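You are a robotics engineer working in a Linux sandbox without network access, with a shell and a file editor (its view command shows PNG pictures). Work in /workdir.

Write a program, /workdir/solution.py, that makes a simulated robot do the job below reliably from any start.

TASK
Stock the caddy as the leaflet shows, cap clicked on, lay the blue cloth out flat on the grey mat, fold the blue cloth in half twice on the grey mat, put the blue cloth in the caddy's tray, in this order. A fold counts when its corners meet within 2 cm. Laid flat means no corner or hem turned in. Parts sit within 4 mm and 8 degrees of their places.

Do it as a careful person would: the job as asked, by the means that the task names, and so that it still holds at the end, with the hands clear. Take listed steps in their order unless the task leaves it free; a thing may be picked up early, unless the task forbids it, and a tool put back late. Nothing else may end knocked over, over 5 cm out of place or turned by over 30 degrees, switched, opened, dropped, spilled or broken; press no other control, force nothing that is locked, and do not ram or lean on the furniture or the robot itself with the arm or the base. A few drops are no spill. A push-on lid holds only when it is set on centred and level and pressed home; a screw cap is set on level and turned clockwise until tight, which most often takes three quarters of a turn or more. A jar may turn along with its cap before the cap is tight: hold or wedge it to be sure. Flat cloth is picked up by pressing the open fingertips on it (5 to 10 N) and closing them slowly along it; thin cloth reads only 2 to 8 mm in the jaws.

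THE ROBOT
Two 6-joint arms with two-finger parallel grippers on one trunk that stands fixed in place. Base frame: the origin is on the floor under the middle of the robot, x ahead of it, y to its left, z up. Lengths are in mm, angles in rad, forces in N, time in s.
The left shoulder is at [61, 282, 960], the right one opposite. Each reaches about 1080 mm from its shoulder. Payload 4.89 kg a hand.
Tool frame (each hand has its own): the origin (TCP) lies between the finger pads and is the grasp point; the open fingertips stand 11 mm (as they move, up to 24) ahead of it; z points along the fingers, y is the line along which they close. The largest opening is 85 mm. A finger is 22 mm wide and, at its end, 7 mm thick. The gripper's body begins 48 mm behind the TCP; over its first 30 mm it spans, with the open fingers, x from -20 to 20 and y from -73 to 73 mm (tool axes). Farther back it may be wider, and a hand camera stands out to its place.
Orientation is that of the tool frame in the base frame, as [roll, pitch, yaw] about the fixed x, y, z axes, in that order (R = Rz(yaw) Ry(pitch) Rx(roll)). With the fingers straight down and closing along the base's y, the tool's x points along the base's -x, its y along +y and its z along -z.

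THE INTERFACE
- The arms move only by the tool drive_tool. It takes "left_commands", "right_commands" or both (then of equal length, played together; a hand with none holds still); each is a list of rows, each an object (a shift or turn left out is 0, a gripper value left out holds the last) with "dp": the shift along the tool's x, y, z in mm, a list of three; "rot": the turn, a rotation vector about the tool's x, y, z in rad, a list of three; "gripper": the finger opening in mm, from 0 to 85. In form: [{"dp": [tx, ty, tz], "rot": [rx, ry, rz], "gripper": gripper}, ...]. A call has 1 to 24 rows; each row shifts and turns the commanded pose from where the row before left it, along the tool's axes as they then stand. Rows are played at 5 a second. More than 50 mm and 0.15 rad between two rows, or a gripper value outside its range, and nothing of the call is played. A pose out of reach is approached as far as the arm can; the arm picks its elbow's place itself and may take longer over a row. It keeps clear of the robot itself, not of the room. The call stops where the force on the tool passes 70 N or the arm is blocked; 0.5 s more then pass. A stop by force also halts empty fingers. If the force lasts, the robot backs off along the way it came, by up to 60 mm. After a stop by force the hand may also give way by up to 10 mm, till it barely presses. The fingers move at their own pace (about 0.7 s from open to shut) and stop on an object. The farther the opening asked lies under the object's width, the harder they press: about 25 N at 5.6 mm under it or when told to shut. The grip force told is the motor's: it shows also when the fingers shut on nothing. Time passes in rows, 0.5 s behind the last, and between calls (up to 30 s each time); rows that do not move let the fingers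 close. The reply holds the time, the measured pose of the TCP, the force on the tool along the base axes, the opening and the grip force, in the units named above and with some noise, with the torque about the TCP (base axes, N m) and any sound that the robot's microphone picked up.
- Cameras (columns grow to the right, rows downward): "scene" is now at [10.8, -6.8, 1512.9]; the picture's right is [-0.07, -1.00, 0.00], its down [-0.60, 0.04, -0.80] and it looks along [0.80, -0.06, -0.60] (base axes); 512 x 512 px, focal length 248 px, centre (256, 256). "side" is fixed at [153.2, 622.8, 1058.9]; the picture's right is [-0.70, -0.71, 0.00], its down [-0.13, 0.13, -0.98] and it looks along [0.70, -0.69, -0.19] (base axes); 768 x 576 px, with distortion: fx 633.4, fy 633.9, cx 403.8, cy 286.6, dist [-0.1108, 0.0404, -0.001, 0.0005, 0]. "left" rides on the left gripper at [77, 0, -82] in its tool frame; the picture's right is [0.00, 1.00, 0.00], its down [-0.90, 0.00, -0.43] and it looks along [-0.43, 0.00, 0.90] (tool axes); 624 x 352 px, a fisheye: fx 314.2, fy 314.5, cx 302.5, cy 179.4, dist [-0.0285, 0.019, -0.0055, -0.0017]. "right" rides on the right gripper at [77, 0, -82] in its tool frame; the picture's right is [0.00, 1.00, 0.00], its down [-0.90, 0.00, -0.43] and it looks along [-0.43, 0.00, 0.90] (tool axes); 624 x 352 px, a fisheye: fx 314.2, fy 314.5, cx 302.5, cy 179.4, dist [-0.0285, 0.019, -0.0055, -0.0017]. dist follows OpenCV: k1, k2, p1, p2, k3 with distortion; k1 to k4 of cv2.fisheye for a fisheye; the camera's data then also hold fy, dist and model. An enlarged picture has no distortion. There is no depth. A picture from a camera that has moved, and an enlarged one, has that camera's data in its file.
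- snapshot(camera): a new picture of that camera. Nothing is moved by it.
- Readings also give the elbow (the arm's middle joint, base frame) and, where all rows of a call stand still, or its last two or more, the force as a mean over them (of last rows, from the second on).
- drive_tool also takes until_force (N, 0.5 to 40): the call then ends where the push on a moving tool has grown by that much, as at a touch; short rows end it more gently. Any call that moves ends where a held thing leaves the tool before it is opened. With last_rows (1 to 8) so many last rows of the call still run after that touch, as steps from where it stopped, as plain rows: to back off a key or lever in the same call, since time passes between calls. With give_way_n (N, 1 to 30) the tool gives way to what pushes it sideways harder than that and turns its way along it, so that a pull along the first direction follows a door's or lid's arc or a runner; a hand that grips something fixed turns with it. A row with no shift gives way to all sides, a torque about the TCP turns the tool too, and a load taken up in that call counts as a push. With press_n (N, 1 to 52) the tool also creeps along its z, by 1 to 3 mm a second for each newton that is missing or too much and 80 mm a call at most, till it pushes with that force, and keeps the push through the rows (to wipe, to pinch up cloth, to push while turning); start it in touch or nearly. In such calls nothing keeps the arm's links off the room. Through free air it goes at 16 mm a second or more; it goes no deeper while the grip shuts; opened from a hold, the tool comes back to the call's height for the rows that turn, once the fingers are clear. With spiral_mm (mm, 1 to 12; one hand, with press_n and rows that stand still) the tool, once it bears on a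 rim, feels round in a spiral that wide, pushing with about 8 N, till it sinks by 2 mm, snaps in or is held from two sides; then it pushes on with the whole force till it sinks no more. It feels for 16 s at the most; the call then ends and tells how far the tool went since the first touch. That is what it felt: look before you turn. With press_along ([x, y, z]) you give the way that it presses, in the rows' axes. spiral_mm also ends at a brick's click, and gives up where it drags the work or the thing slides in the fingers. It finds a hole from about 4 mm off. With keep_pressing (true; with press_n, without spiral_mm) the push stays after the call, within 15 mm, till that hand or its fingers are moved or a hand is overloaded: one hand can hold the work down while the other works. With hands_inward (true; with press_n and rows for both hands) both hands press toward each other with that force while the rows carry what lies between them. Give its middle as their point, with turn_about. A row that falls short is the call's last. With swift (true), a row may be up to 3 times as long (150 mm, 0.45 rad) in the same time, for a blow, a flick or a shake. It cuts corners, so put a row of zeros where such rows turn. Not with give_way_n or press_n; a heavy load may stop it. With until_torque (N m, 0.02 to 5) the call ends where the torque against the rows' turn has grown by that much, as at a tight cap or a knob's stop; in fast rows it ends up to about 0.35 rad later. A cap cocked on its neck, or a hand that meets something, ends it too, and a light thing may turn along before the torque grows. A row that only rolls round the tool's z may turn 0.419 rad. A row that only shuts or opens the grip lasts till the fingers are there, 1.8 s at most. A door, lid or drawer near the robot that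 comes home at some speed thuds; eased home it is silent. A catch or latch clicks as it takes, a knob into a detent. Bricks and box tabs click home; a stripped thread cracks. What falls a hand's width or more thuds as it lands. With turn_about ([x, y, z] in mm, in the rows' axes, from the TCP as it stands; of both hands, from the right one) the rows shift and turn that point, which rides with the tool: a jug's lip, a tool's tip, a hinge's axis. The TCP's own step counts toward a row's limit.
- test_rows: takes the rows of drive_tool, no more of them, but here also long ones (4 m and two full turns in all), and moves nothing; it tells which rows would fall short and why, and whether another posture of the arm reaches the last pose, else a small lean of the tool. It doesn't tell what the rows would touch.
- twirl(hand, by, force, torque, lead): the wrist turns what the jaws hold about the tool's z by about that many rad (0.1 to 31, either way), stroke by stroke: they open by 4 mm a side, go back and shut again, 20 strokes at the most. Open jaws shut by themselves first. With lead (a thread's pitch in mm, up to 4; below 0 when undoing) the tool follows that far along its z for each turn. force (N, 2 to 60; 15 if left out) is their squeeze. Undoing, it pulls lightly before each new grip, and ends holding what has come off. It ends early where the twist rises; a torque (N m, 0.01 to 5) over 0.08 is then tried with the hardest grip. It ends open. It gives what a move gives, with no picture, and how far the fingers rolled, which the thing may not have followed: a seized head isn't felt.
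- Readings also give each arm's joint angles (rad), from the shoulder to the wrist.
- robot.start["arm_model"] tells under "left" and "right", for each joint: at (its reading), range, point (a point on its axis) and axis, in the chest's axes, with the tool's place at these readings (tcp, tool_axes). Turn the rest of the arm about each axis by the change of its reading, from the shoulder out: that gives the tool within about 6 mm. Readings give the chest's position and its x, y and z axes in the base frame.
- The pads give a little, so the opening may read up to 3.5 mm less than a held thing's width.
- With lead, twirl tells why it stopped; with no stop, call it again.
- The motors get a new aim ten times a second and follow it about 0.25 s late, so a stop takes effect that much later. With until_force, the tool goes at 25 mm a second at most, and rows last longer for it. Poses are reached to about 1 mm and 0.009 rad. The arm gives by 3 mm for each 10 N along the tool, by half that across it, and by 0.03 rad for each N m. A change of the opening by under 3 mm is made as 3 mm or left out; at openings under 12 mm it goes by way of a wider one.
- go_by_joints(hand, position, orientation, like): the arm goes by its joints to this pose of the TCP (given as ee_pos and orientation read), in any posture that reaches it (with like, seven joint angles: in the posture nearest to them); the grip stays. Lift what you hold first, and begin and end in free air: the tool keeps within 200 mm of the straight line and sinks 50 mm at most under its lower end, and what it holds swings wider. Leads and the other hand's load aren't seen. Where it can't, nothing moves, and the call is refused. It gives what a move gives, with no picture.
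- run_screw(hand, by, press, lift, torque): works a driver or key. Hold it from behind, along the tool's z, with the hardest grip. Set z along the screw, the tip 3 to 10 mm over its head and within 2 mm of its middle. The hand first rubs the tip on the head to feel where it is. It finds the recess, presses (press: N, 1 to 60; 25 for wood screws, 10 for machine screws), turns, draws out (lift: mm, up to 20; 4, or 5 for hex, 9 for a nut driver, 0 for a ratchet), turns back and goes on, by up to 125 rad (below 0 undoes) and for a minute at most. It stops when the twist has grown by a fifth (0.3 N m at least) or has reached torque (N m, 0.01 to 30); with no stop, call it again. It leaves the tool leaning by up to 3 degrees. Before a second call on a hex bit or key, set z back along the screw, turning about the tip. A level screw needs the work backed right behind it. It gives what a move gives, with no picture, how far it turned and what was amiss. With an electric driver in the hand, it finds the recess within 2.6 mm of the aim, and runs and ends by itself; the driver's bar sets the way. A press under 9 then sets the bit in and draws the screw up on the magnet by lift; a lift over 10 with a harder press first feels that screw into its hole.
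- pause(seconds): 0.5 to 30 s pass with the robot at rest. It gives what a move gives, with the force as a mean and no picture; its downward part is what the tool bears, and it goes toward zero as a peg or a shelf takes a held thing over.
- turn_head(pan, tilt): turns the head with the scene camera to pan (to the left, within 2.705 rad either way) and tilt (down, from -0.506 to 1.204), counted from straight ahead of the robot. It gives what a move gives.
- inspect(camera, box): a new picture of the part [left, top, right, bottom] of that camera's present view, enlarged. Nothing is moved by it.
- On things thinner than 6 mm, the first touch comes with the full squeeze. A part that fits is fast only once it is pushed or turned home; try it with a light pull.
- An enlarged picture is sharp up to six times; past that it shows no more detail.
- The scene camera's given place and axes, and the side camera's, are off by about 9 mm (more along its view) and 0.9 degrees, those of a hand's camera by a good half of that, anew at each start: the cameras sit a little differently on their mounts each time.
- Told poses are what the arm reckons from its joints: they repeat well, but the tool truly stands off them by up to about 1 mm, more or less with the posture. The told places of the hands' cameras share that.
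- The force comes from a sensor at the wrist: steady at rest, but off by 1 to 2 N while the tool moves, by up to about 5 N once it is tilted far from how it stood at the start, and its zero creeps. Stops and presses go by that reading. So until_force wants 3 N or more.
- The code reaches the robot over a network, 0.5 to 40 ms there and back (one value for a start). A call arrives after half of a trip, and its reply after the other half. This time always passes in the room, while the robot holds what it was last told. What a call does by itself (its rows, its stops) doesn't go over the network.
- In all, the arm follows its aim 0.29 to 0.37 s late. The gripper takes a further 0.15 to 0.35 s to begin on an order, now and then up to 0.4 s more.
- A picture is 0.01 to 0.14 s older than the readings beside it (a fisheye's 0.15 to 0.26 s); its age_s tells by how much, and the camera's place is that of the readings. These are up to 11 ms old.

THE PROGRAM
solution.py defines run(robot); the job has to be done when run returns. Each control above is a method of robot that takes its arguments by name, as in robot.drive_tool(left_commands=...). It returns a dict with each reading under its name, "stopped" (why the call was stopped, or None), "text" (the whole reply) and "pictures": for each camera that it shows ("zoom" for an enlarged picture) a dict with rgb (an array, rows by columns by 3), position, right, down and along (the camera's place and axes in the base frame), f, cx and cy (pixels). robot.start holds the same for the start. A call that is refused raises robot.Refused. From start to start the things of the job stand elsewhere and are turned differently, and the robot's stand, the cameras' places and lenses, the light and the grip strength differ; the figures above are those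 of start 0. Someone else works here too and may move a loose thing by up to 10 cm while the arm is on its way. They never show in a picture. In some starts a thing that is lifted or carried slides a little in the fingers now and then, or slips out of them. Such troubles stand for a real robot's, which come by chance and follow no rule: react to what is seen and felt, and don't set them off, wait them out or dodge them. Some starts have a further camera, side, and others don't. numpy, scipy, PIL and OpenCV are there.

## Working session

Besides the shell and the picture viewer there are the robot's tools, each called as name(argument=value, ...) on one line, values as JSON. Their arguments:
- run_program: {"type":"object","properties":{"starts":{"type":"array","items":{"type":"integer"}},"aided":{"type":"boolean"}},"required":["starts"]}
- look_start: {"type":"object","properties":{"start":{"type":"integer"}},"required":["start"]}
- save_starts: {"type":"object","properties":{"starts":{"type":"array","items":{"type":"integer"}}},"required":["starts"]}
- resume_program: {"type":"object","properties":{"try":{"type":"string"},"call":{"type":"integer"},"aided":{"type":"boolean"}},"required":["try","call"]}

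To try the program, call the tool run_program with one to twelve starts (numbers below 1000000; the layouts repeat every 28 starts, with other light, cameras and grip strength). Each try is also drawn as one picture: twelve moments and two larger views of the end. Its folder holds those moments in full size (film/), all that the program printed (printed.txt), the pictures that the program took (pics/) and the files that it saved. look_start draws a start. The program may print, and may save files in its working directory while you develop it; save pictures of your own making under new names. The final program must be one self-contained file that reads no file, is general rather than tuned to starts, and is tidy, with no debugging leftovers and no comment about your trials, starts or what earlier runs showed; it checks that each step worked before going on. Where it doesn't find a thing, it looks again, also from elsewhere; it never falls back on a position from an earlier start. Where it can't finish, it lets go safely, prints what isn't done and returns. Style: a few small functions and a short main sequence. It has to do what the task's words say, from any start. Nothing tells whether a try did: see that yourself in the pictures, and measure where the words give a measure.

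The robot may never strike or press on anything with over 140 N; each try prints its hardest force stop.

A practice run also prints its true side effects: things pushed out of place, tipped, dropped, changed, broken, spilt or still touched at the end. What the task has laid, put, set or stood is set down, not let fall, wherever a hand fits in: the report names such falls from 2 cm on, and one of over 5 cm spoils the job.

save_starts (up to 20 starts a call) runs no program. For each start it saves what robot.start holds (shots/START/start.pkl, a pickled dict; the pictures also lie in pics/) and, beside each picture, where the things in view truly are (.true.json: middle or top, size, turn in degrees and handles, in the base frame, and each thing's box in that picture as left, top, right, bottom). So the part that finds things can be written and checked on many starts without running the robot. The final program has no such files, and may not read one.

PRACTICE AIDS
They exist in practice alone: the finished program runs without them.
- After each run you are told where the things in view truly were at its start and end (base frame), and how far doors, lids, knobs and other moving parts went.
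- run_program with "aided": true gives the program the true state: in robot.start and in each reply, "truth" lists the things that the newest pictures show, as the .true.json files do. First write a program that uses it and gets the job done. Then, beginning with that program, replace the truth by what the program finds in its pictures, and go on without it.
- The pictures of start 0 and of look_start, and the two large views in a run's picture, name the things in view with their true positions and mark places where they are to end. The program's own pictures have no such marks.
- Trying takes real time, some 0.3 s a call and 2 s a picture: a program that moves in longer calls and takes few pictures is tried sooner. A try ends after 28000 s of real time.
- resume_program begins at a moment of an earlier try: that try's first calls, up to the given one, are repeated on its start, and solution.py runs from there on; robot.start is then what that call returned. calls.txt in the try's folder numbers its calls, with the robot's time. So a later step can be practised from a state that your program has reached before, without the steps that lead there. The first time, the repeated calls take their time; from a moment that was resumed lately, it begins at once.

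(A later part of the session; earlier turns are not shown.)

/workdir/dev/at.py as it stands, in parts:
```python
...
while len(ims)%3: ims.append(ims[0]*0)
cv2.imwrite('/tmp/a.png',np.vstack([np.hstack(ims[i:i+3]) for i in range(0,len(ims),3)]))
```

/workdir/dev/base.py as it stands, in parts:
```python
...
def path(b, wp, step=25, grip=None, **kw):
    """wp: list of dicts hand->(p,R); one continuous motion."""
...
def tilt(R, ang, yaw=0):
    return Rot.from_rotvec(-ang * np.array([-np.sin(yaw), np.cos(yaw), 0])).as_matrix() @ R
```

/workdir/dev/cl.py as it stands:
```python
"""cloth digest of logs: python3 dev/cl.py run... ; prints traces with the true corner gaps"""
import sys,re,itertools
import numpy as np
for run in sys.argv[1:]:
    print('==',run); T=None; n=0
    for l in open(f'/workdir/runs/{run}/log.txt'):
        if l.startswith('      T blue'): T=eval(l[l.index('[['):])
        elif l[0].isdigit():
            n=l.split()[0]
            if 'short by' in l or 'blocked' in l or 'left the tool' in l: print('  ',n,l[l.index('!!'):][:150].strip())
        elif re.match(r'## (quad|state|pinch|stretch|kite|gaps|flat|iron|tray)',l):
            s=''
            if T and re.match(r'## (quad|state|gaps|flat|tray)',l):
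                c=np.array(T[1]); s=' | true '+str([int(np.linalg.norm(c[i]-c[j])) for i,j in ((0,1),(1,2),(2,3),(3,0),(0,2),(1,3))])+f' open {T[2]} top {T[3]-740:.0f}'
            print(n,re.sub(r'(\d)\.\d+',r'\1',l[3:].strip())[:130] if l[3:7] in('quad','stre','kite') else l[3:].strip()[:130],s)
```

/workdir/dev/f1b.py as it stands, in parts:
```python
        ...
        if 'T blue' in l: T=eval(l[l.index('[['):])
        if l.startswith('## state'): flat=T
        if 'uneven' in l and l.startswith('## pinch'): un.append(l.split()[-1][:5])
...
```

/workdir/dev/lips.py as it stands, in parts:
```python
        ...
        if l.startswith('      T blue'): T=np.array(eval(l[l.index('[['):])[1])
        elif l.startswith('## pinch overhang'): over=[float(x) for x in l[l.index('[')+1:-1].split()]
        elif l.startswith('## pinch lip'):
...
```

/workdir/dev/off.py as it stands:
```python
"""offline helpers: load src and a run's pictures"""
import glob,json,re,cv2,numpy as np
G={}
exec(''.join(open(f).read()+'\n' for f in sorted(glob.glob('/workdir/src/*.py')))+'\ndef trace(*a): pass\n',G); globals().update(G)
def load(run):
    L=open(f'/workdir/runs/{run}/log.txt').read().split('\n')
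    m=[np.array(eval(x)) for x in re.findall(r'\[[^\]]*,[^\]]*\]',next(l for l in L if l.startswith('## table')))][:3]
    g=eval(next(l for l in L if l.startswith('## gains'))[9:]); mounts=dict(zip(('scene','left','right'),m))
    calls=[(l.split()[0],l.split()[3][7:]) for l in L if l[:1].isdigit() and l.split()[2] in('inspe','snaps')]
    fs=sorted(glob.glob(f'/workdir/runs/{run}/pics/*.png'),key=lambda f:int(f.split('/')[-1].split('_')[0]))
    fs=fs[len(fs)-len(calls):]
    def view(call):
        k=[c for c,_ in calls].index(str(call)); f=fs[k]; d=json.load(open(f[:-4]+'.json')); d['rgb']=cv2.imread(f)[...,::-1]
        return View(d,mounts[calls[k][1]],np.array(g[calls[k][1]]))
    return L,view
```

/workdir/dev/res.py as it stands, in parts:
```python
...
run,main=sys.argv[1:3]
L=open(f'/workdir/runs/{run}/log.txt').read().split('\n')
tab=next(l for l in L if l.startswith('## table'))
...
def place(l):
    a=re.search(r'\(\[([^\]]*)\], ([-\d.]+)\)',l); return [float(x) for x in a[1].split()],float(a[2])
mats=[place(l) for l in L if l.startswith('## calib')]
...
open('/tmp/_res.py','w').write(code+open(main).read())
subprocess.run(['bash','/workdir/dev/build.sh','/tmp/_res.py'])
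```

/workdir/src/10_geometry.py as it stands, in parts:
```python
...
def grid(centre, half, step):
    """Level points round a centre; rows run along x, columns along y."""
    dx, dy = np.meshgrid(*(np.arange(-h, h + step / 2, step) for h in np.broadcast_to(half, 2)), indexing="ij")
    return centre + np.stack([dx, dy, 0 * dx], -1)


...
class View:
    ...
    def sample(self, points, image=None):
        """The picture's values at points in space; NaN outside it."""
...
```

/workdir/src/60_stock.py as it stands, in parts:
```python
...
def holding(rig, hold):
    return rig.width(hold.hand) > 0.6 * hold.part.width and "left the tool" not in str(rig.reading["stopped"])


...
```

run_program(starts=[100,101,102,103,104,105,106,107,108,109,110,111], aided=true)

```text
start 100: the program ran to its end; ended at 890 s after 439 calls; force stops 0; side effects: none; picture: runs/075_start100/film.png
truly, at the start (base frame, mm): screen cleaner middle [837.0, 293.0, 786.0], turned -98.0 degrees; dust blower middle [898.0, 281.0, 796.0], turned -104.0 degrees; lens brush middle [944.0, 192.0, 787.0], turned -86.0 degrees; swab tube middle [871.0, 369.0, 781.0], turned -53.0 degrees; sprayer cap middle [862.0, 179.0, 753.0], turned -121.0 degrees; blue cloth middle [756.0, 256.0, 757.0], its own corners [[801.0, 354.0, 741.0], [755.0, 279.0, 741.0], [644.0, 172.0, 741.0], [820.0, 243.0, 741.0]], 21% lying open; grey mat top [825.0, -50.0, 740.0], turned -90.0 degrees; caddy's tray top [775.0, -372.0, 744.0], turned -90.0 degrees; screen care caddy middle [800.0, -372.0, 753.0], turned -90.0 degrees
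truly, at the end (base frame, mm): screen cleaner middle [907.0, -288.0, 790.0], turned -96.0 degrees; dust blower middle [908.0, -352.0, 800.0], turned -104.0 degrees; lens brush middle [908.0, -407.0, 791.0], turned -84.0 degrees; swab tube middle [908.0, -458.0, 785.0], turned -52.0 degrees; sprayer cap middle [907.0, -288.0, 829.0], turned -119.0 degrees; blue cloth middle [772.0, -374.0, 748.0], its own corners [[843.0, -301.0, 750.0], [836.0, -299.0, 748.0], [841.0, -297.0, 745.0], [842.0, -307.0, 745.0]], 26% lying open; grey mat top [825.0, -50.0, 740.0], turned -90.0 degrees; caddy's tray top [774.0, -372.0, 744.0], turned -90.0 degrees; screen care caddy middle [799.0, -372.0, 753.0], turned -90.0 degrees
solution.py:869: RuntimeWarning: invalid value encountered in arccos
  frame = turn(UP * angle_of(lie.axis)) @ turn([0, np.arccos(lie.axis[2]), 0])
Stopped: the screen cleaner is not seen in its place. Not done: the last check of the parts

start 101: the program ran to its end; ended at 956 s after 492 calls; force stops 0; side effects: none; picture: runs/075_start101/film.png
truly, at the start (base frame, mm): screen cleaner middle [840.0, 335.0, 786.0], turned -57.0 degrees; dust blower middle [1006.0, 187.0, 796.0], turned -88.0 degrees; lens brush middle [917.0, 214.0, 787.0], turned -105.0 degrees; swab tube middle [864.0, 236.0, 781.0], turned -101.0 degrees; sprayer cap middle [919.0, 164.0, 753.0], turned -65.0 degrees; blue cloth middle [756.0, 256.0, 757.0], its own corners [[801.0, 354.0, 741.0], [755.0, 279.0, 741.0], [644.0, 172.0, 741.0], [820.0, 243.0, 741.0]], 21% lying open; grey mat top [825.0, -50.0, 740.0], turned -90.0 degrees; caddy's tray top [775.0, -372.0, 744.0], turned -90.0 degrees; screen care caddy middle [800.0, -372.0, 753.0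], turned -90.0 degrees
truly, at the end (base frame, mm): screen cleaner middle [910.0, -290.0, 790.0], turned -57.0 degrees; dust blower middle [908.0, -353.0, 800.0], turned 77.0 degrees; lens brush middle [910.0, -410.0, 791.0], turned -104.0 degrees; swab tube middle [909.0, -459.0, 785.0], turned -100.0 degrees; sprayer cap middle [910.0, -290.0, 829.0], turned -51.0 degrees; blue cloth middle [773.0, -375.0, 748.0], its own corners [[844.0, -302.0, 750.0], [833.0, -302.0, 750.0], [841.0, -300.0, 747.0], [845.0, -308.0, 745.0]], 26% lying open; grey mat top [825.0, -50.0, 740.0], turned -90.0 degrees; caddy's tray top [775.0, -372.0, 744.0], turned -90.0 degrees; screen care caddy middle [800.0, -372.0, 753.0], turned -90.0 degrees

start 102: the program ran to its end; ended at 941 s after 478 calls; force stops 0; side effects: none; picture: runs/075_start102/film.png
truly, at the start (base frame, mm): screen cleaner middle [859.0, 222.0, 786.0], turned -96.0 degrees; dust blower middle [921.0, 229.0, 796.0], turned -101.0 degrees; lens brush middle [947.0, 171.0, 787.0], turned -90.0 degrees; swab tube middle [908.0, 359.0, 781.0], turned -111.0 degrees; sprayer cap middle [907.0, 167.0, 753.0], turned -87.0 degrees; blue cloth middle [756.0, 256.0, 757.0], its own corners [[801.0, 354.0, 741.0], [755.0, 279.0, 741.0], [644.0, 172.0, 741.0], [820.0, 243.0, 741.0]], 21% lying open; grey mat top [825.0, -50.0, 740.0], turned -90.0 degrees; caddy's tray top [775.0, -372.0, 744.0], turned -90.0 degrees
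truly, at the end (base frame, mm): screen cleaner middle [907.0, -290.0, 790.0], turned -97.0 degrees; dust blower middle [908.0, -353.0, 800.0], turned -101.0 degrees; lens brush middle [907.0, -409.0, 791.0], turned -89.0 degrees; swab tube middle [908.0, -458.0, 785.0], turned -111.0 degrees; sprayer cap middle [907.0, -290.0, 829.0], turned -86.0 degrees; blue cloth middle [771.0, -372.0, 748.0], its own corners [[835.0, -293.0, 747.0], [832.0, -294.0, 749.0], [843.0, -299.0, 746.0], [839.0, -301.0, 745.0]], 26% lying open; grey mat top [825.0, -50.0, 740.0], turned -90.0 degrees; caddy's tray top [774.0, -372.0, 744.0], turned -90.0 degrees; screen care caddy middle [799.0, -372.0, 753.0], turned -90.0 degrees
solution.py:869: RuntimeWarning: invalid value encountered in arccos
  frame = turn(UP * angle_of(lie.axis)) @ turn([0, np.arccos(lie.axis[2]), 0])

start 103: the program ran to its end; ended at 871 s after 459 calls; force stops 0; side effects: none; picture: runs/075_start103/film.png
truly, at the start (base frame, mm): screen cleaner middle [900.0, 293.0, 786.0], turned -76.0 degrees; dust blower middle [890.0, 230.0, 796.0], turned -88.0 degrees; lens brush middle [943.0, 202.0, 787.0], turned -98.0 degrees; swab tube middle [1033.0, 336.0, 781.0], turned -85.0 degrees; sprayer cap middle [810.0, 174.0, 753.0], turned -78.0 degrees; blue cloth middle [756.0, 256.0, 757.0], its own corners [[801.0, 354.0, 741.0], [755.0, 279.0, 741.0], [644.0, 172.0, 741.0], [820.0, 243.0, 741.0]], 21% lying open; grey mat top [825.0, -50.0, 740.0], turned -90.0 degrees; caddy's tray top [775.0, -372.0, 744.0], turned -90.0 degrees; screen care caddy middle [800.0, -372.0, 753.0], turned -90.0 degrees
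truly, at the end (base frame, mm): screen cleaner middle [909.0, -291.0, 790.0], turned -78.0 degrees; dust blower middle [909.0, -353.0, 800.0], turned -88.0 degrees; lens brush middle [909.0, -410.0, 791.0], turned -98.0 degrees; swab tube middle [909.0, -459.0, 785.0], turned -80.0 degrees; sprayer cap middle [909.0, -291.0, 829.0], turned -77.0 degrees; blue cloth middle [773.0, -372.0, 749.0], its own corners [[846.0, -305.0, 745.0], [839.0, -296.0, 752.0], [837.0, -292.0, 749.0], [835.0, -298.0, 747.0]], 25% lying open; grey mat top [825.0, -50.0, 740.0], turned -90.0 degrees; caddy's tray top [775.0, -372.0, 744.0], turned -90.0 degrees; screen care caddy middle [800.0, -373.0, 753.0], turned -90.0 degrees

start 104: the program ran to its end; ended at 1110 s after 555 calls; force stops 0; side effects: none; picture: runs/075_start104/film.png
truly, at the start (base frame, mm): screen cleaner middle [811.0, 163.0, 786.0], turned -76.0 degrees; dust blower middle [876.0, 276.0, 796.0], turned -93.0 degrees; lens brush middle [917.0, 212.0, 787.0], turned -68.0 degrees; swab tube middle [969.0, 244.0, 781.0], turned -89.0 degrees; sprayer cap middle [874.0, 203.0, 753.0], turned -75.0 degrees; blue cloth middle [756.0, 256.0, 757.0], its own corners [[801.0, 354.0, 741.0], [755.0, 279.0, 741.0], [644.0, 172.0, 741.0], [820.0, 243.0, 741.0]], 21% lying open; grey mat top [825.0, -50.0, 740.0], turned -90.0 degrees; caddy's tray top [775.0, -372.0, 744.0], turned -90.0 degrees; screen care caddy middle [800.0, -372.0, 753.0], turned -90.0 degrees
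truly, at the end (base frame, mm): screen cleaner middle [908.0, -291.0, 790.0], turned -77.0 degrees; dust blower middle [909.0, -354.0, 800.0], turned -75.0 degrees; lens brush middle [909.0, -409.0, 791.0], turned -68.0 degrees; swab tube middle [908.0, -458.0, 785.0], turned -77.0 degrees; sprayer cap middle [908.0, -291.0, 829.0], turned -75.0 degrees; blue cloth middle [775.0, -385.0, 749.0], its own corners [[840.0, -312.0, 747.0], [851.0, -327.0, 747.0], [853.0, -318.0, 751.0], [844.0, -320.0, 749.0]], 27% lying open; grey mat top [825.0, -50.0, 740.0], turned -90.0 degrees; caddy's tray top [775.0, -372.0, 744.0], turned -90.0 degrees; screen care caddy middle [800.0, -372.0, 753.0], turned -90.0 degrees
solution.py:869: RuntimeWarning: invalid value encountered in arccos
  frame = turn(UP * angle_of(lie.axis)) @ turn([0, np.arccos(lie.axis[2]), 0])

start 105: the program ran to its end; ended at 855 s after 454 calls; force stops 0; side effects: none; picture: runs/075_start105/film.png
truly, at the start (base frame, mm): screen cleaner middle [865.0, 265.0, 786.0], turned -121.0 degrees; dust blower middle [964.0, 250.0, 796.0], turned -74.0 degrees; lens brush middle [921.0, 162.0, 787.0], turned -79.0 degrees; swab tube middle [950.0, 346.0, 781.0], turned -96.0 degrees; sprayer cap middle [880.0, 183.0, 753.0], turned -98.0 degrees; blue cloth middle [756.0, 256.0, 757.0], its own corners [[801.0, 354.0, 741.0], [755.0, 279.0, 741.0], [644.0, 172.0, 741.0], [820.0, 243.0, 741.0]], 21% lying open; grey mat top [825.0, -50.0, 740.0], turned -90.0 degrees; caddy's tray top [775.0, -372.0, 744.0], turned -90.0 degrees; screen care caddy middle [800.0, -372.0, 753.0], turned -90.0 degrees
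truly, at the end (base frame, mm): screen cleaner middle [910.0, -291.0, 790.0], turned -121.0 degrees; dust blower middle [910.0, -353.0, 800.0], turned -74.0 degrees; lens brush middle [910.0, -408.0, 791.0], turned -79.0 degrees; swab tube middle [910.0, -459.0, 785.0], turned -97.0 degrees; sprayer cap middle [910.0, -291.0, 829.0], turned -99.0 degrees; blue cloth middle [774.0, -379.0, 748.0], its own corners [[844.0, -311.0, 745.0], [842.0, -309.0, 754.0], [839.0, -303.0, 751.0], [840.0, -305.0, 749.0]], 26% lying open; grey mat top [825.0, -50.0, 740.0], turned -90.0 degrees; caddy's tray top [775.0, -372.0, 744.0], turned -90.0 degrees; screen care caddy middle [800.0, -372.0, 753.0], turned -90.0 degrees

start 106: the program ran to its end; ended at 1016 s after 506 calls; force stops 0; side effects: none; picture: runs/075_start106/film.png
truly, at the start (base frame, mm): screen cleaner middle [1030.0, 191.0, 786.0], turned -51.0 degrees; dust blower middle [931.0, 260.0, 796.0], turned -96.0 degrees; lens brush middle [831.0, 207.0, 787.0], turned -124.0 degrees; swab tube middle [914.0, 354.0, 781.0], turned -109.0 degrees; sprayer cap middle [952.0, 182.0, 753.0], turned -122.0 degrees; blue cloth middle [756.0, 256.0, 757.0], its own corners [[801.0, 354.0, 741.0], [755.0, 279.0, 741.0], [644.0, 172.0, 741.0], [820.0, 243.0, 741.0]], 21% lying open; grey mat top [825.0, -50.0, 740.0], turned -90.0 degrees; caddy's tray top [775.0, -372.0, 744.0], turned -90.0 degrees; screen care caddy middle [800.0, -372.0, 753.0], turned -90.0 degrees
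truly, at the end (base frame, mm): screen cleaner middle [908.0, -290.0, 790.0], turned -50.0 degrees; dust blower middle [909.0, -353.0, 800.0], turned -66.0 degrees; lens brush middle [908.0, -409.0, 791.0], turned -123.0 degrees; swab tube middle [908.0, -458.0, 785.0], turned -108.0 degrees; sprayer cap middle [908.0, -290.0, 829.0], turned -107.0 degrees; blue cloth middle [773.0, -374.0, 748.0], its own corners [[844.0, -303.0, 745.0], [841.0, -305.0, 756.0], [837.0, -298.0, 746.0], [829.0, -309.0, 749.0]], 25% lying open; grey mat top [825.0, -50.0, 740.0], turned -90.0 degrees; caddy's tray top [775.0, -372.0, 744.0], turned -90.0 degrees; screen care caddy middle [800.0, -372.0, 753.0], turned -90.0 degrees

start 107: the program ran to its end; ended at 864 s after 443 calls; force stops 0; side effects: none; picture: runs/075_start107/film.png
truly, at the start (base frame, mm): screen cleaner middle [908.0, 287.0, 786.0], turned -112.0 degrees; dust blower middle [1001.0, 167.0, 796.0], turned -100.0 degrees; lens brush middle [924.0, 210.0, 787.0], turned -84.0 degrees; swab tube middle [981.0, 360.0, 781.0], turned -69.0 degrees; sprayer cap middle [836.0, 222.0, 753.0], turned -82.0 degrees; blue cloth middle [756.0, 256.0, 757.0], its own corners [[801.0, 354.0, 741.0], [755.0, 279.0, 741.0], [644.0, 172.0, 741.0], [820.0, 243.0, 741.0]], 21% lying open; grey mat top [825.0, -50.0, 740.0], turned -90.0 degrees; caddy's tray top [775.0, -372.0, 744.0], turned -90.0 degrees; screen care caddy middle [800.0, -372.0, 753.0], turned -90.0 degrees
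truly, at the end (base frame, mm): screen cleaner middle [907.0, -290.0, 790.0], turned -117.0 degrees; dust blower middle [907.0, -352.0, 800.0], turned -100.0 degrees; lens brush middle [907.0, -407.0, 791.0], turned -83.0 degrees; swab tube middle [908.0, -457.0, 785.0], turned -68.0 degrees; sprayer cap middle [907.0, -290.0, 829.0], turned -74.0 degrees; blue cloth middle [773.0, -379.0, 749.0], its own corners [[848.0, -315.0, 745.0], [844.0, -306.0, 753.0], [836.0, -300.0, 748.0], [836.0, -308.0, 746.0]], 26% lying open; grey mat top [825.0, -50.0, 740.0], turned -90.0 degrees; caddy's tray top [774.0, -372.0, 744.0], turned -90.0 degrees; screen care caddy middle [799.0, -372.0, 753.0], turned -90.0 degrees
solution.py:869: RuntimeWarning: invalid value encountered in arccos
  frame = turn(UP * angle_of(lie.axis)) @ turn([0, np.arccos(lie.axis[2]), 0])

start 108: the program ran to its end; ended at 868 s after 432 calls; force stops 0; side effects: none; picture: runs/075_start108/film.png
truly, at the start (base frame, mm): screen cleaner middle [972.0, 298.0, 786.0], turned -62.0 degrees; dust blower middle [905.0, 245.0, 796.0], turned -85.0 degrees; lens brush middle [935.0, 174.0, 787.0], turned -92.0 degrees; swab tube middle [859.0, 341.0, 781.0], turned -66.0 degrees; sprayer cap middle [835.0, 171.0, 753.0], turned -85.0 degrees; blue cloth middle [756.0, 256.0, 757.0], its own corners [[801.0, 354.0, 741.0], [755.0, 279.0, 741.0], [644.0, 172.0, 741.0], [820.0, 243.0, 741.0]], 21% lying open; grey mat top [825.0, -50.0, 740.0], turned -90.0 degrees; caddy's tray top [775.0, -372.0, 744.0], turned -90.0 degrees; screen care caddy middle [800.0, -372.0, 753.0], turned -90.0 degrees
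truly, at the end (base frame, mm): screen cleaner middle [909.0, -290.0, 790.0], turned -62.0 degrees; dust blower middle [909.0, -352.0, 800.0], turned -85.0 degrees; lens brush middle [909.0, -408.0, 791.0], turned -92.0 degrees; swab tube middle [909.0, -459.0, 785.0], turned -67.0 degrees; sprayer cap middle [909.0, -290.0, 829.0], turned -84.0 degrees; blue cloth middle [773.0, -373.0, 748.0], its own corners [[844.0, -302.0, 745.0], [840.0, -302.0, 754.0], [837.0, -296.0, 747.0], [836.0, -296.0, 745.0]], 26% lying open; grey mat top [825.0, -50.0, 740.0], turned -90.0 degrees; caddy's tray top [775.0, -372.0, 744.0], turned -90.0 degrees; screen care caddy middle [800.0, -372.0, 753.0], turned -90.0 degrees
solution.py:869: RuntimeWarning: invalid value encountered in arccos
  frame = turn(UP * angle_of(lie.axis)) @ turn([0, np.arccos(lie.axis[2]), 0])

start 109: the program ran to its end; ended at 849 s after 436 calls; force stops 0; side effects: none; picture: runs/075_start109/film.png
truly, at the start (base frame, mm): screen cleaner middle [905.0, 289.0, 786.0], turned -92.0 degrees; dust blower middle [1005.0, 171.0, 796.0], turned -91.0 degrees; lens brush middle [828.0, 180.0, 787.0], turned -81.0 degrees; swab tube middle [854.0, 394.0, 781.0], turned -104.0 degrees; sprayer cap middle [943.0, 205.0, 753.0], turned -68.0 degrees; blue cloth middle [756.0, 256.0, 757.0], its own corners [[801.0, 354.0, 741.0], [755.0, 279.0, 741.0], [644.0, 172.0, 741.0], [820.0, 243.0, 741.0]], 21% lying open; grey mat top [825.0, -50.0, 740.0], turned -90.0 degrees; caddy's tray top [775.0, -372.0, 744.0], turned -90.0 degrees; screen care caddy middle [800.0, -372.0, 753.0], turned -90.0 degrees
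truly, at the end (base frame, mm): screen cleaner middle [908.0, -290.0, 790.0], turned -91.0 degrees; dust blower middle [908.0, -353.0, 800.0], turned -98.0 degrees; lens brush middle [909.0, -409.0, 791.0], turned -80.0 degrees; swab tube middle [909.0, -459.0, 785.0], turned -103.0 degrees; sprayer cap middle [908.0, -290.0, 829.0], turned -66.0 degrees; blue cloth middle [775.0, -379.0, 748.0], its own corners [[847.0, -309.0, 745.0], [843.0, -308.0, 753.0], [841.0, -303.0, 749.0], [840.0, -305.0, 747.0]], 26% lying open; grey mat top [825.0, -50.0, 740.0], turned -90.0 degrees; caddy's tray top [775.0, -372.0, 744.0], turned -90.0 degrees; screen care caddy middle [800.0, -372.0, 753.0], turned -90.0 degrees

start 110: the program ran to its end; ended at 852 s after 431 calls; force stops 0; side effects: none; picture: runs/075_start110/film.png
truly, at the start (base frame, mm): screen cleaner middle [932.0, 308.0, 786.0], turned -115.0 degrees; dust blower middle [863.0, 282.0, 796.0], turned -110.0 degrees; lens brush middle [935.0, 169.0, 787.0], turned -102.0 degrees; swab tube middle [917.0, 367.0, 781.0], turned -75.0 degrees; sprayer cap middle [828.0, 169.0, 753.0], turned -108.0 degrees; blue cloth middle [756.0, 256.0, 757.0], its own corners [[801.0, 354.0, 741.0], [755.0, 279.0, 741.0], [644.0, 172.0, 741.0], [820.0, 243.0, 741.0]], 21% lying open; grey mat top [825.0, -50.0, 740.0], turned -90.0 degrees; caddy's tray top [775.0, -372.0, 744.0], turned -90.0 degrees; screen care caddy middle [800.0, -372.0, 753.0], turned -90.0 degrees
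truly, at the end (base frame, mm): screen cleaner middle [910.0, -291.0, 790.0], turned -115.0 degrees; dust blower middle [908.0, -352.0, 800.0], turned -110.0 degrees; lens brush middle [909.0, -408.0, 791.0], turned -101.0 degrees; swab tube middle [909.0, -459.0, 785.0], turned -76.0 degrees; sprayer cap middle [910.0, -291.0, 829.0], turned -108.0 degrees; blue cloth middle [774.0, -380.0, 748.0], its own corners [[845.0, -309.0, 745.0], [842.0, -309.0, 754.0], [840.0, -304.0, 750.0], [837.0, -305.0, 748.0]], 25% lying open; grey mat top [825.0, -50.0, 740.0], turned -90.0 degrees; caddy's tray top [775.0, -372.0, 744.0], turned -90.0 degrees; screen care caddy middle [800.0, -372.0, 753.0], turned -90.0 degrees

start 111: the program ran to its end; ended at 875 s after 439 calls; force stops 0; side effects: none; picture: runs/075_start111/film.png
truly, at the start (base frame, mm): screen cleaner middle [833.0, 202.0, 786.0], turned -88.0 degrees; dust blower middle [902.0, 281.0, 796.0], turned -96.0 degrees; lens brush middle [956.0, 180.0, 787.0], turned -123.0 degrees; swab tube middle [836.0, 260.0, 781.0], turned -74.0 degrees; sprayer cap middle [885.0, 198.0, 753.0], turned -108.0 degrees; blue cloth middle [756.0, 256.0, 757.0], its own corners [[801.0, 354.0, 741.0], [755.0, 279.0, 741.0], [644.0, 172.0, 741.0], [820.0, 243.0, 741.0]], 21% lying open; grey mat top [825.0, -50.0, 740.0], turned -90.0 degrees; caddy's tray top [775.0, -372.0, 744.0], turned -90.0 degrees; screen care caddy middle [800.0, -372.0, 753.0], turned -90.0 degrees
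truly, at the end (base frame, mm): screen cleaner middle [908.0, -291.0, 790.0], turned -84.0 degrees; dust blower middle [908.0, -353.0, 800.0], turned -96.0 degrees; lens brush middle [908.0, -409.0, 791.0], turned -124.0 degrees; swab tube middle [908.0, -459.0, 785.0], turned -74.0 degrees; sprayer cap middle [908.0, -291.0, 829.0], turned -107.0 degrees; blue cloth middle [773.0, -374.0, 748.0], its own corners [[850.0, -307.0, 745.0], [840.0, -300.0, 754.0], [836.0, -297.0, 750.0], [840.0, -303.0, 748.0]], 26% lying open; grey mat top [825.0, -50.0, 740.0], turned -90.0 degrees; caddy's tray top [774.0, -372.0, 744.0], turned -90.0 degrees; screen care caddy middle [799.0, -372.0, 753.0], turned -90.0 degrees
Stopped: the swab tube is not seen in its place. Not done: the last check of the parts
```

```bash
cd /workdir; cat > dev/sum.py <<'EOF'
"""python3 dev/sum.py RUN : per start, the checks from above beside the truth"""
import sys,glob,re,os,itertools,numpy as np
for d in sorted(glob.glob(f'/workdir/runs/{sys.argv[1]}_*')):
    T=None; out=[]; states=0; slips=0; tilt={}
    for l in open(d+'/log.txt'):
        if l.startswith('      T blue'): T=eval(l[l.index('[['):])
        elif l.startswith('      T ') and 'caddy' not in l and 'mat' not in l:
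            t=eval(l[l.index('[['):]); tilt[l.split()[1]]=t[1] if len(t)>1 else None
        elif 'left the tool' in l: slips+=1
        elif l.startswith('## state'): states+=1
        elif l.startswith('## gaps'):
            n=int(l.split()[2]); a=[np.array([float(x) for x in s.split()]) for s in re.findall(r'\[([^\]]*)\]',l)]
            want=np.array([295/(2 if n==4 else 1),295/min(n,2)]*2); dev=max(.7*abs(a[0]-want).max(),a[1].max()); s=f'{n}:{dev:.0f}'
            if T:
                c=np.array(T[1]); g=sorted(np.linalg.norm(p-q) for p,q in itertools.combinations(c,2))
                s+=f'/{T[2]}' if n==1 else f'/{g[1] if n==2 else g[-1]:.0f}'
            out.append(s)
    print(os.path.basename(d)[9:],'rounds',states,'slips',slips,*out,'tilt',[v for k,v in tilt.items() if k!='leaflet'])
EOF
python3 dev/sum.py 075; for s in 100 111; do grep "^## home" runs/075_start$s/log.txt | cut -c4-80; done; for d in runs/075_*; do grep "^## home" $d/log.txt | tail -5 | awk '{printf "%s ", $NF}'; echo; done
```

```text
100 rounds 3 slips 0 1:3/1.0 2:5/9 4:4/12 4:5/10 tilt [0, 0, 0, 0, 0]
101 rounds 3 slips 0 1:3/1.0 2:5/11 4:4/11 4:4/14 tilt [0, 0, 0, 0, 0]
102 rounds 3 slips 0 1:5/0.98 1:3/0.99 2:4/5 4:5/8 4:8/12 tilt [0, 0, 0, 0, 0]
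103 rounds 2 slips 0 1:4/0.99 2:5/6 4:5/10 4:7/16 tilt [0, 0, 0, 0, 0]
104 rounds 5 slips 1 1:11/0.98 1:9/1.0 1:9/1.0 1:9/1.0 2:5/6 4:5/13 4:8/19 tilt [0, 0, 0, 0, 0]
105 rounds 2 slips 0 1:4/1.0 2:5/8 4:5/13 4:5/11 tilt [0, 0, 0, 0, 0]
106 rounds 4 slips 0 1:10/0.98 1:8/0.99 1:8/1.0 2:5/19 4:5/18 4:5/17 tilt [0, 0, 0, 0, 0]
107 rounds 2 slips 1 1:4/0.98 2:5/10 4:3/12 4:8/19 tilt [0, 0, 0, 0, 0]
108 rounds 2 slips 0 1:4/1.0 2:5/9 4:5/17 4:6/12 tilt [0, 0, 0, 0, 0]
109 rounds 2 slips 0 1:4/0.99 2:5/9 4:4/10 4:5/9 tilt [0, 0, 0, 0, 0]
110 rounds 2 slips 0 1:5/0.99 2:4/14 4:4/12 4:5/9 tilt [0, 0, 0, 0, 0]
111 rounds 2 slips 0 1:5/1.0 2:5/8 4:5/10 4:6/18 tilt [0, 0, 0, 0, 0]
home screen cleaner [-0.5  2.   0. ] 0.495
home sprayer cap [-1.   0.5  0. ] 0.851
home dust blower [-0.5 -0.5  0. ] 0.402
home lens brush [-0.75  2.    0.  ] 0.399
home swab tube [-1.25 -0.75  0.  ] 0.531
home screen cleaner [-1.75  4.25  0.  ] 0.246
home screen cleaner [-1.  0.  0.] 0.527
home sprayer cap [-0.25 -2.25  0.  ] 0.834
home dust blower [0.5  0.25 0.  ] 0.363
home lens brush [1.5  4.25 0.  ] 0.336
home swab tube [-1.25 -4.5   0.  ] 0.506
home screen cleaner [-2.   -6.75  0.  ] 0.306
home sprayer cap [-0.5  -3.25  0.  ] 0.849
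home dust blower [ 0.   -2.75  0.  ] 0.367
home lens brush [0.25 0.   0.  ] 0.374
home swab tube [-2.75 -8.    0.  ] 0.507
0.851 0.402 0.399 0.531 0.246 
0.292 0.843 0.417 0.365 0.556 
0.265 0.838 0.423 0.357 0.554 
0.336 0.844 0.406 0.333 0.504 
0.280 0.812 0.456 0.419 0.529 
0.355 0.845 0.379 0.406 0.523 
0.312 0.839 0.363 0.333 0.531 
0.360 0.849 0.444 0.442 0.529 
0.389 0.853 0.419 0.399 0.508 
0.258 0.835 0.445 0.410 0.501 
0.306 0.829 0.448 0.451 0.506 
0.306 0.849 0.367 0.374 0.507 
```

```bash
cd /workdir; cat > dev/gaps.py <<'EOF'
"""python3 dev/gaps.py RUN... : offsets of the true corners after each fold (layer order by where they were when flat)"""
import sys,glob,re,os,numpy as np
f=lambda v:'('+','.join(f'{x:3.0f}' for x in v)+')'
for d in sorted(sum((glob.glob(f'/workdir/runs/{r}_*') for r in sys.argv[1:]),[])):
    T=None; out=''; order=None; oh=''
    for l in open(d+'/log.txt'):
        if l.startswith('      T blue'): T=eval(l[l.index('[['):])
        elif l.startswith('## pinch overhang'):
            a=[float(x) for x in re.findall(r'\[([^\]]*)\]',l)[0].split()]; oh=f'oh{-a[1]:.0f},{-a[2]:.0f}'
        elif l.startswith('## gaps') and T:
            n=int(l.split()[2]); c=np.array(T[1])
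            if n==1:
                m=c.mean(0); order=[int(np.argmax((c-m)[:,:2]@v)) for v in ((1,1),(-1,1),(-1,-1),(1,-1))]; out=''
            elif order:
                FL,NL,NR,FR=c[order]
                out+=f' | {oh} L{f(NL-FL)} R{f(NR-FR)}' if n==2 else f' | {oh} nr{f(NR-FR)} nl{f(NL-FR)} fl{f(FL-FR)}'
    print(os.path.basename(d).replace('_start',':'),out)
EOF
python3 dev/gaps.py 075 074; grep -h "left the tool" runs/075_*/log.txt | cut -c1-200
```

```text
074:5  | oh25,23 L(-11, -1,  8) R(  2, -2,  2) | oh23,29 nr(  2,  2,  1) nl(  8, -5,  1) fl(  8,  2,  5) | oh14,25 nr(  0,  4, -3) nl( -5,  4, -5) fl(  3,  0, -9)
075:100  | oh22,25 L(  2,  3,  2) R( -4,  3,  7) | oh21,19 nr( -2, -3,  2) nl(  9,  2,  5) fl(  3,  2,  7) | oh14,20 nr( -7,  2, -2) nl( -2,  4, -5) fl( -1, -6, -5)
075:101  | oh20,26 L( -3,  3,  6) R(-11,  1,  3) | oh17,21 nr( -1,-11,  2) nl(  7, -4,  2) fl(  3, -1,  6) | oh19,21 nr(-11,  0,  0) nl( -3,  2, -3) fl(  1, -6, -5)
075:102  | oh26,26 L( -1,  1,  3) R( -5, -1, -2) | oh22,27 nr(  1, -6, -1) nl(  8, -2,  1) fl(  4,  0,  3) | oh15,21 nr(-11,  5,  3) nl( -8,  6,  1) fl( -4, -2, -1)
075:103  | oh24,25 L( -3, -3,  4) R( -1, -2,  3) | oh27,28 nr(  2, -2,  1) nl(  2, -2,  5) fl( -1,  4,  8) | oh10,22 nr( -2,  4, -3) nl( -4, -2, -5) fl(  7, -9, -7)
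075:104  | oh25,26 L( -4,  1, -1) R( -4,  4,  3) | oh22,24 nr( -7, -1,  2) nl(  5,  1,  7) fl(  2,  3,  6) | oh18,24 nr( -2, -9, -4) nl(-13,  6, -4) fl( -9, -2, -2)
075:105  | oh24,26 L( -6, -2,  5) R(  1, -3,  2) | oh20,24 nr(  2,  1,  1) nl( 11, -1,  1) fl( 11,  4,  6) | oh11,22 nr( -3,  6, -3) nl( -2,  4, -5) fl(  2, -2, -9)
075:106  | oh27,23 L(-14,-10,  8) R( -5,  1, 12) | oh17,23 nr(  1,  2,  8) nl(  3, -6,  3) fl(  7,  7, 15) | oh11,22 nr( -4,  7,-10) nl(-12, -4, -7) fl(  3,  2,-11)
075:107  | oh25,27 L( -8, -3,  5) R( -4, -3,  4) | oh31,28 nr(  3, -4,  2) nl( -3, -2,  6) fl( -2,  6,  7) | oh11,23 nr( -8,  6, -5) nl( -8, -2, -7) fl(  4, -9, -8)
075:108  | oh24,25 L( -5, -1,  2) R( -2, -1,  9) | oh17,21 nr(  1,  0,  6) nl( 13, -2, 10) fl(  9,  5, 11) | oh13,22 nr( -3,  6, -7) nl( -4,  6, -9) fl(  4,  0, -9)
075:109  | oh25,26 L( -8,  0,  4) R(  0, -1,  7) | oh20,24 nr(  0,  1,  2) nl(  8, -5,  2) fl(  7,  2,  5) | oh12,24 nr( -2,  5, -4) nl( -3,  3, -6) fl(  4, -1, -8)
075:110  | oh30,22 L(-11, -2,  9) R(  3,  1,  3) | oh18,23 nr(  0,  2,  2) nl(  8, -4,  1) fl(  6,  6,  8) | oh14,23 nr( -2,  5, -4) nl( -5,  4, -6) fl(  3,  0, -9)
075:111  | oh25,24 L( -5, -4,  5) R( -1,  0,  3) | oh20,23 nr(  1, -1,  1) nl(  3,  0,  2) fl(  5,  6,  7) | oh16,25 nr( -4,  3, -4) nl(  0, -3, -6) fl( 10, -7, -9)
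147 277.1 drive left=21 l[797.9, 22.8, 813.8] F[0.5, -1.6, 0.9] w14.8 g1.5 !! stopped in row 16 (left hand): the held thing left the tool; the commanded pose is now the measured one |  {'stopped in ro
100 192.4 drive left=17 l[783.7, -32.1, 789.9] F[0.0, 0.8, 2.1] w0.0 g18.5 !! stopped in row 16 (left hand): the held thing left the tool; the commanded pose is now the measured one |  {'stopped in ro
```

```bash
cd /workdir; cat > /tmp/t.py <<'EOF'
import sys,glob,re,os,numpy as np
np.set_printoptions(precision=2,suppress=True,linewidth=160)
rows={1:[],2:[]}
for d in sorted(glob.glob('/workdir/runs/07[145]_*')):
    T=None; pre=None; old='071' in d
    for l in open(d+'/log.txt'):
        if l.startswith('      T blue'): T=eval(l[l.index('[['):])
        elif l.startswith('## pinch overhang') and T:
            pre=([float(x) for x in re.findall(r'\[([^\]]*)\]',l)[0].split()],np.array(T[1]),T[2])
        elif l.startswith('## gaps') and pre:
            a,c0,op=pre; c=np.array(T[1]); pre=None
            if op>0.9 and T[2]<0.6:
                m=c0.mean(0); o=[int(np.argmax((c0-m)[:,:2]@v)) for v in ((1,1),(-1,1),(-1,-1),(1,-1))]
                for s,(f,n) in enumerate(((0,1),(3,2))):
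                    F,N=a[f],a[n]; used=2*(F+4.5)-303 if old else F+N+1.5
                    e=c[o[n]]-c[o[f]]
                    rows[1].append((s,F,N,used-e[0],c0[o[f]][0]-610,c0[o[n]][0]-610,c0[o[n]][2]-740,c[o[f]][0]-c0[o[f]][0],e[2],e[0],e[1],old,a[3-f],a[3-n]))
R=np.array(rows[1])
print('F-trueF',[( (R[R[:,0]==s,1]-R[R[:,0]==s,4]).mean().round(1),(R[R[:,0]==s,1]-R[R[:,0]==s,4]).std().round(1)) for s in (0,1)])
print('far corner moved',R[:,7].mean(),R[:,7].std())
for s in (0,1):
    r=R[R[:,0]==s]; print('side',s,len(r),'F',r[:,1].mean().round(1),r[:,1].std().round(1),'N',r[:,2].mean().round(1),r[:,2].std().round(1),'ideal',r[:,3].mean().round(1),r[:,3].std().round(1),'ey',r[:,10].mean().round(1),r[:,10].std().round(1))
    for name,cols in (('F',[1]),('N',[2]),('FN',[1,2]),('all4',[1,2,12,13]),('trueF',[4]),('true',[4,5,6]),('true+ez',[4,5,6,8]),('FN+ez',[1,2,8]),('FN+old',[1,2,11])):
        A=np.c_[r[:,cols]-r[:,cols].mean(0),np.ones(len(r))]; w=np.linalg.lstsq(A,r[:,3],rcond=None)[0]
        print('  ',name,w,'res',(r[:,3]-A@w).std().round(1))
print(R[:,[0,1,2,3,4,5,6,8,9,11]][np.lexsort((R[:,3],R[:,0]))].round(0).astype(int))
EOF
python3 /tmp/t.py
```

```text
F-trueF [(np.float64(1.4), np.float64(2.6)), (np.float64(0.6), np.float64(1.7))]
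far corner moved 0.19047619047619047 6.211502752145353
side 0 21 F 278.2 1.7 N -24.0 2.4 ideal 258.7 4.2 ey -0.5 3.0
   F [  0.35 258.65] res 4.1
   N [ -0.01 258.65] res 4.2
   FN [  0.57  -0.25 258.65] res 4.1
   all4 [  0.96  -0.46  -1.52   0.29 258.65] res 3.0
   trueF [  0.35 258.65] res 4.0
   true [  0.46   0.55  -0.18 258.65] res 3.4
   true+ez [  0.55   0.67  -0.22  -0.28 258.65] res 3.4
   FN+ez [  0.83  -0.04   0.9  258.65] res 3.6
   FN+old [  1.39  -0.14  -6.2  258.65] res 3.2
side 1 21 F 276.6 2.1 N -24.3 1.6 ideal 256.5 4.3 ey 0.4 2.3
   F [  1.32 256.55] res 3.3
   N [  0.53 256.55] res 4.2
   FN [  1.6   -0.62 256.55] res 3.2
   all4 [  1.34  -0.22   1.08   0.11 256.55] res 2.5
   trueF [  1.49 256.55] res 3.5
   true [  1.03   0.84   0.27 256.55] res 3.1
   true+ez [  1.14   0.89   0.22  -0.23 256.55] res 3.0
   FN+ez [  1.58  -0.69   0.23 256.55] res 3.1
   FN+old [  1.27  -1.     3.98 256.55] res 2.8
[[  0 276 -23 248 276 -19   0   4  11   1]
 [  0 278 -25 251 276 -18   2   3  12   1]
 [  0 277 -22 255 276 -19   0   2   2   0]
 [  0 279 -26 256 278 -16  -9   3  -1   0]
 [  0 278 -23 257 277 -17  -1   2   4   1]
 [  0 275 -30 257 274 -10 -17   9 -11   0]
 [  0 281 -24 258 278 -17  -8   3  11   1]
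 [  0 277 -25 258 265 -17 -12  -1  -4   0]
 [  0 278 -25 258 278 -16  -5   2   5   1]
 [  0 277 -24 258 277 -16  -6   4  -3   0]
 [  0 280 -18 258 279 -16  -2   4   9   1]
 [  0 278 -25 259 277 -16  -8   5  -5   0]
 [  0 280 -24 259 278 -14  -5   3   7   1]
 [  0 278 -24 261 278 -19   2   2  -5   0]
 [  0 277 -25 262 277 -16  -7   4  -8   0]
 [  0 278 -25 262 278 -16  -7   5  -8   0]
 [  0 282 -22 262 279 -16  -2   2   8   1]
 [  0 278 -24 262 278 -16  -6   5  -6   0]
 [  0 280 -20 264 280 -14  -1   6  -3   0]
 [  0 276 -27 265 277  -7 -11   8 -14   0]
 [  0 277 -25 265 277 -15  -9   8 -11   0]
 [  1 273 -26 248 274 -20  -5   2   1   0]
 [  1 274 -26 250 274 -20  -3   7   0   0]
 [  1 274 -25 252 274 -21  -3   3  -1   0]
 [  1 276 -23 252 275 -19   7   2   2   0]
 [  1 276 -22 253 276 -17  -7   3   3   0]
 [  1 275 -27 253 274 -19  -3   4  -4   0]
 [  1 276 -24 254 276 -16  -9   3  -1   0]
 [  1 277 -25 255 275 -15  -9   9  -2   0]
 [  1 276 -22 255 278 -17  -6   5   2   1]
 [  1 275 -25 256 275 -19  -6   7  -4   0]
 [  1 277 -26 257 276 -18  -7   3  -4   0]
 [  1 276 -24 257 276 -19  -3   7   0   1]
 [  1 278 -22 259 279 -16  -5   5   3   1]
 [  1 277 -23 259 277 -18  -4   6   1   1]
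 [  1 278 -26 259 273 -16  -4  -2  -5   0]
 [  1 282 -21 260 278 -17  -2   5  11   1]
 [  1 277 -23 260 277  -8 -13  12  -5   0]
 [  1 280 -23 261 279 -15  -8   8   5   1]
 [  1 275 -26 261 276 -20   1   3 -11   0]
 [  1 278 -25 261 276 -14 -10   6   1   1]
 [  1 277 -25 266 277 -15  -5   4  -5   1]]
```

```bash
cd /workdir; cat >> /tmp/t.py <<'EOF'
print('-----')
F,N,I,F2,N2=R[:,1],R[:,2],R[:,3],R[:,12],R[:,13]
for name,p in (('const',0*F),('F',F),('2F',2*F),('F+N',F+N),('1.5F+.5N',1.5*F+.5*N),('1.5F+.25(N+N2)',1.5*F+.25*(N+N2)),('F+.5(N+N2)',F+.5*(N+N2)),('1.5F',1.5*F)):
    e=I-p; print(name,e.mean().round(1),e.std().round(2),abs(e-e.mean()).max().round(1),[e[R[:,0]==s].mean().round(1) for s in (0,1)],[e[R[:,11]==s].mean().round(1) for s in (0,1)])
EOF
python3 /tmp/t.py | sed -n '/-----/,$p'; grep -E "^## (state|gaps|pinch over)" runs/075_start104/log.txt runs/075_start106/log.txt | sed -E 's/runs.075_start//; s/.log.txt//; s/([0-9]{2,})\.[0-9]+/\1/g; s/ +/ /g' | cut -c1-110; python3 dev/cl.py 075_start104 075_start106 | grep "gaps 1" | cut -d' ' -f1 | tr '\n' ' '
```

```text
-----
const 257.6 4.35 10.0 [np.float64(258.7), np.float64(256.5)] [np.float64(257.4), np.float64(258.0)]
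F -19.8 3.85 8.9 [np.float64(-19.5), np.float64(-20.0)] [np.float64(-19.2), np.float64(-20.7)]
2F -297.1 4.38 9.2 [np.float64(-297.7), np.float64(-296.6)] [np.float64(-295.8), np.float64(-299.3)]
F+N 4.4 4.7 11.1 [np.float64(4.5), np.float64(4.3)] [np.float64(5.7), np.float64(2.4)]
1.5F+.5N -146.4 4.43 10.2 [np.float64(-146.6), np.float64(-146.2)] [np.float64(-145.1), np.float64(-148.5)]
1.5F+.25(N+N2) -146.4 4.16 9.5 [np.float64(-146.5), np.float64(-146.2)] [np.float64(-145.1), np.float64(-148.5)]
F+.5(N+N2) 4.4 4.19 11.2 [np.float64(4.7), np.float64(4.2)] [np.float64(5.7), np.float64(2.4)]
1.5F -158.5 3.99 8.7 [np.float64(-158.6), np.float64(-158.3)] [np.float64(-157.5), np.float64(-160.0)]
104:## state 0.228 [123 105 249 150] [31. 9.18 16 23]
104:## state 0.939 [299 294 276 285] [43 5.33 8.25 5.55]
104:## pinch overhang [270 -25 34 308] [298 293 277 285]
104:## pinch overhang [266 -31 -26 268] [298 293 295 294]
104:## gaps 1 0.993 [294 296 292 293] [ 3.16 10 2.73 4.11]
104:## state 0.994 [299 296 291 293] [ 3.7 12 6.89 3.79]
104:## pinch overhang [350 50 34 326 ] [299 296 291 293]
104:## pinch overhang [280 -25 -25 274] [305 293 299 295]
104:## gaps 1 1.005 [296 296 295 294] [8.56 3.24 3.49 2.92]
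104:## state 1.007 [297 296 295 294] [7.32 6.93 4.67 5.65]
104:## pinch overhang [333 35 34 330] [297 296 295 294 ]
104:## pinch overhang [277 -23 -26 275] [300 296 302 295]
104:## gaps 1 1.004 [295 298 295 294] [3.24 9.2 1.1 4.23]
104:## state 1.004 [297 298 293 293] [ 3.82 10 2.41 3.96]
104:## pinch overhang [337 39 34 328 ] [297 299 294 293]
104:## pinch overhang [277 -27 -26 274] [305 298 300 295]
104:## gaps 1 1.010 [293 297 296 298] [8.98 1.83 3.87 1.87]
104:## pinch overhang [332 37 33 330] [294 296 296 297]
104:## pinch overhang [276 -24 -26 277] [301 296 303 297 ]
104:## gaps 2 1.024 [295 149 301 148] [2.94 2.28 2.96 2.36]
104:## pinch overhang [268 302 149 119] [294 154 301 149]
104:## pinch overhang [276 -21 -24 282] [298 147 307 148]
104:## gaps 4 1.058 [151 153 151 151] [5.02 2.09 1.45 1.98]
104:## pinch overhang [294 142 143 295] [151 150 151 150]
104:## pinch overhang [133 -17 -23 132] [151 148 155 152]
104:## gaps 4 1.082 [158 150 155 151] [6.09 5.97 3.69 2.65]
106:## state 0.228 [123 105 248 149] [31 9.27 15 23]
106:## state 0.953 [294 290 288 287] [32 6.66 8.09 7.68]
106:## pinch overhang [264 -27 23 310] [294 290 288 286]
106:## pinch overhang [271 -24 -28 273] [297 296 302 284]
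106:## gaps 1 0.997 [295 295 293 293] [ 2.94 10 3.75 3.14]
106:## state 0.996 [295 295 295 293] [ 6.03 10 6.28 4.03]
106:## pinch overhang [329 35 31 327] [294 295 295 293]
106:## pinch overhang [273 -28 -22 275] [303 293 298 295]
106:## gaps 1 1.008 [295 297 298 294] [8.34 1.76 3.99 2.25]
106:## state 1.015 [297 298 299 293] [6.89 1.45 5.03 3.33]
106:## pinch overhang [327 29 31 330] [297 297 299 294]
106:## pinch overhang [277 -25 -25 279] [303 295 305 296]
106:## gaps 1 1.008 [296 297 295 294] [2.47 8.3 1.87 3.3 ]
106:## pinch overhang [330 33 30 326] [297 297 296 294]
106:## pinch overhang [276 -27 -23 277] [303 296 300 296]
106:## gaps 2 1.029 [296 148 302 150] [3.22 2.47 3.65 3.55]
106:## pinch overhang [278 276 127 121] [297 149 300 156]
106:## pinch overhang [280 -16 -23 285] [297 147 308 149]
106:## gaps 4 1.080 [150 152 154 154] [3.13 1.98 2.63 4.16]
106:## pinch overhang [298 145 139 296] [153 151 157 153]
106:## pinch overhang [138 -11 -21 135] [150 148 157 154]
106:## pinch overhang [139 -11 -21 135] [150 148 157 154]
106:## gaps 4 1.054 [151 148 154 151] [5.35 2.22 4.11 2.55]
350 383 416 449 323 355 388 
```

```bash
cd /workdir; cat > /tmp/t.py <<'EOF'
import sys; sys.path.insert(0,'/workdir/dev')
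from off import *
ims=[]
for run,calls in (('075_start104',(350,383,416,449)),('075_start106',(323,355,388))):
    L,view=load(run); T=None; tr={}
    for l in L:
        if l.startswith('      T blue'): T=eval(l[l.index('[['):])
        elif l[:1].isdigit(): n=int(l.split()[0])
        elif l.startswith('## gaps 1'): tr[n]=T
    for c in calls:
        v=view(c); print(run,c,(np.array(tr[c][1])-[0,0,740]).astype(int).tolist(),tr[c][3])
        im=np.nan_to_num(v.sample(grid(np.array([789.,-24,742]),185,0.95)))[::-1,::-1].clip(0,255).astype(np.uint8)[...,::-1].copy()
        cv2.putText(im,f'{run[-3:]} {c}',(5,15),0,0.5,(0,255,255),1); ims.append(im)
ims.append(ims[0]*0)
cv2.imwrite('/tmp/a.png',np.vstack([np.hstack(ims[i:i+4]) for i in (0,4)]))
EOF
python3 /tmp/t.py
```

```text
075_start104 350 [[951, 120, 9], [937, -167, 1], [646, -160, 8], [667, 124, 1]] 753.0
075_start104 383 [[648, 127, 8], [645, -166, 3], [941, -174, 1], [932, 110, 7]] 748.0
075_start104 416 [[945, 118, 4], [939, -169, 1], [644, -174, 3], [653, 115, 1]] 751.0
075_start104 449 [[648, 126, 10], [644, -167, 3], [941, -174, 2], [932, 111, 7]] 750.0
075_start106 323 [[940, 122, 1], [938, -169, 1], [646, -176, 1], [649, 107, 1]] 751.0
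075_start106 355 [[641, 126, 1], [644, -170, 3], [933, -171, 12], [929, 109, 7]] 752.0
075_start106 388 [[941, 123, 1], [937, -170, 1], [643, -175, 1], [648, 114, 1]] 749.0
```

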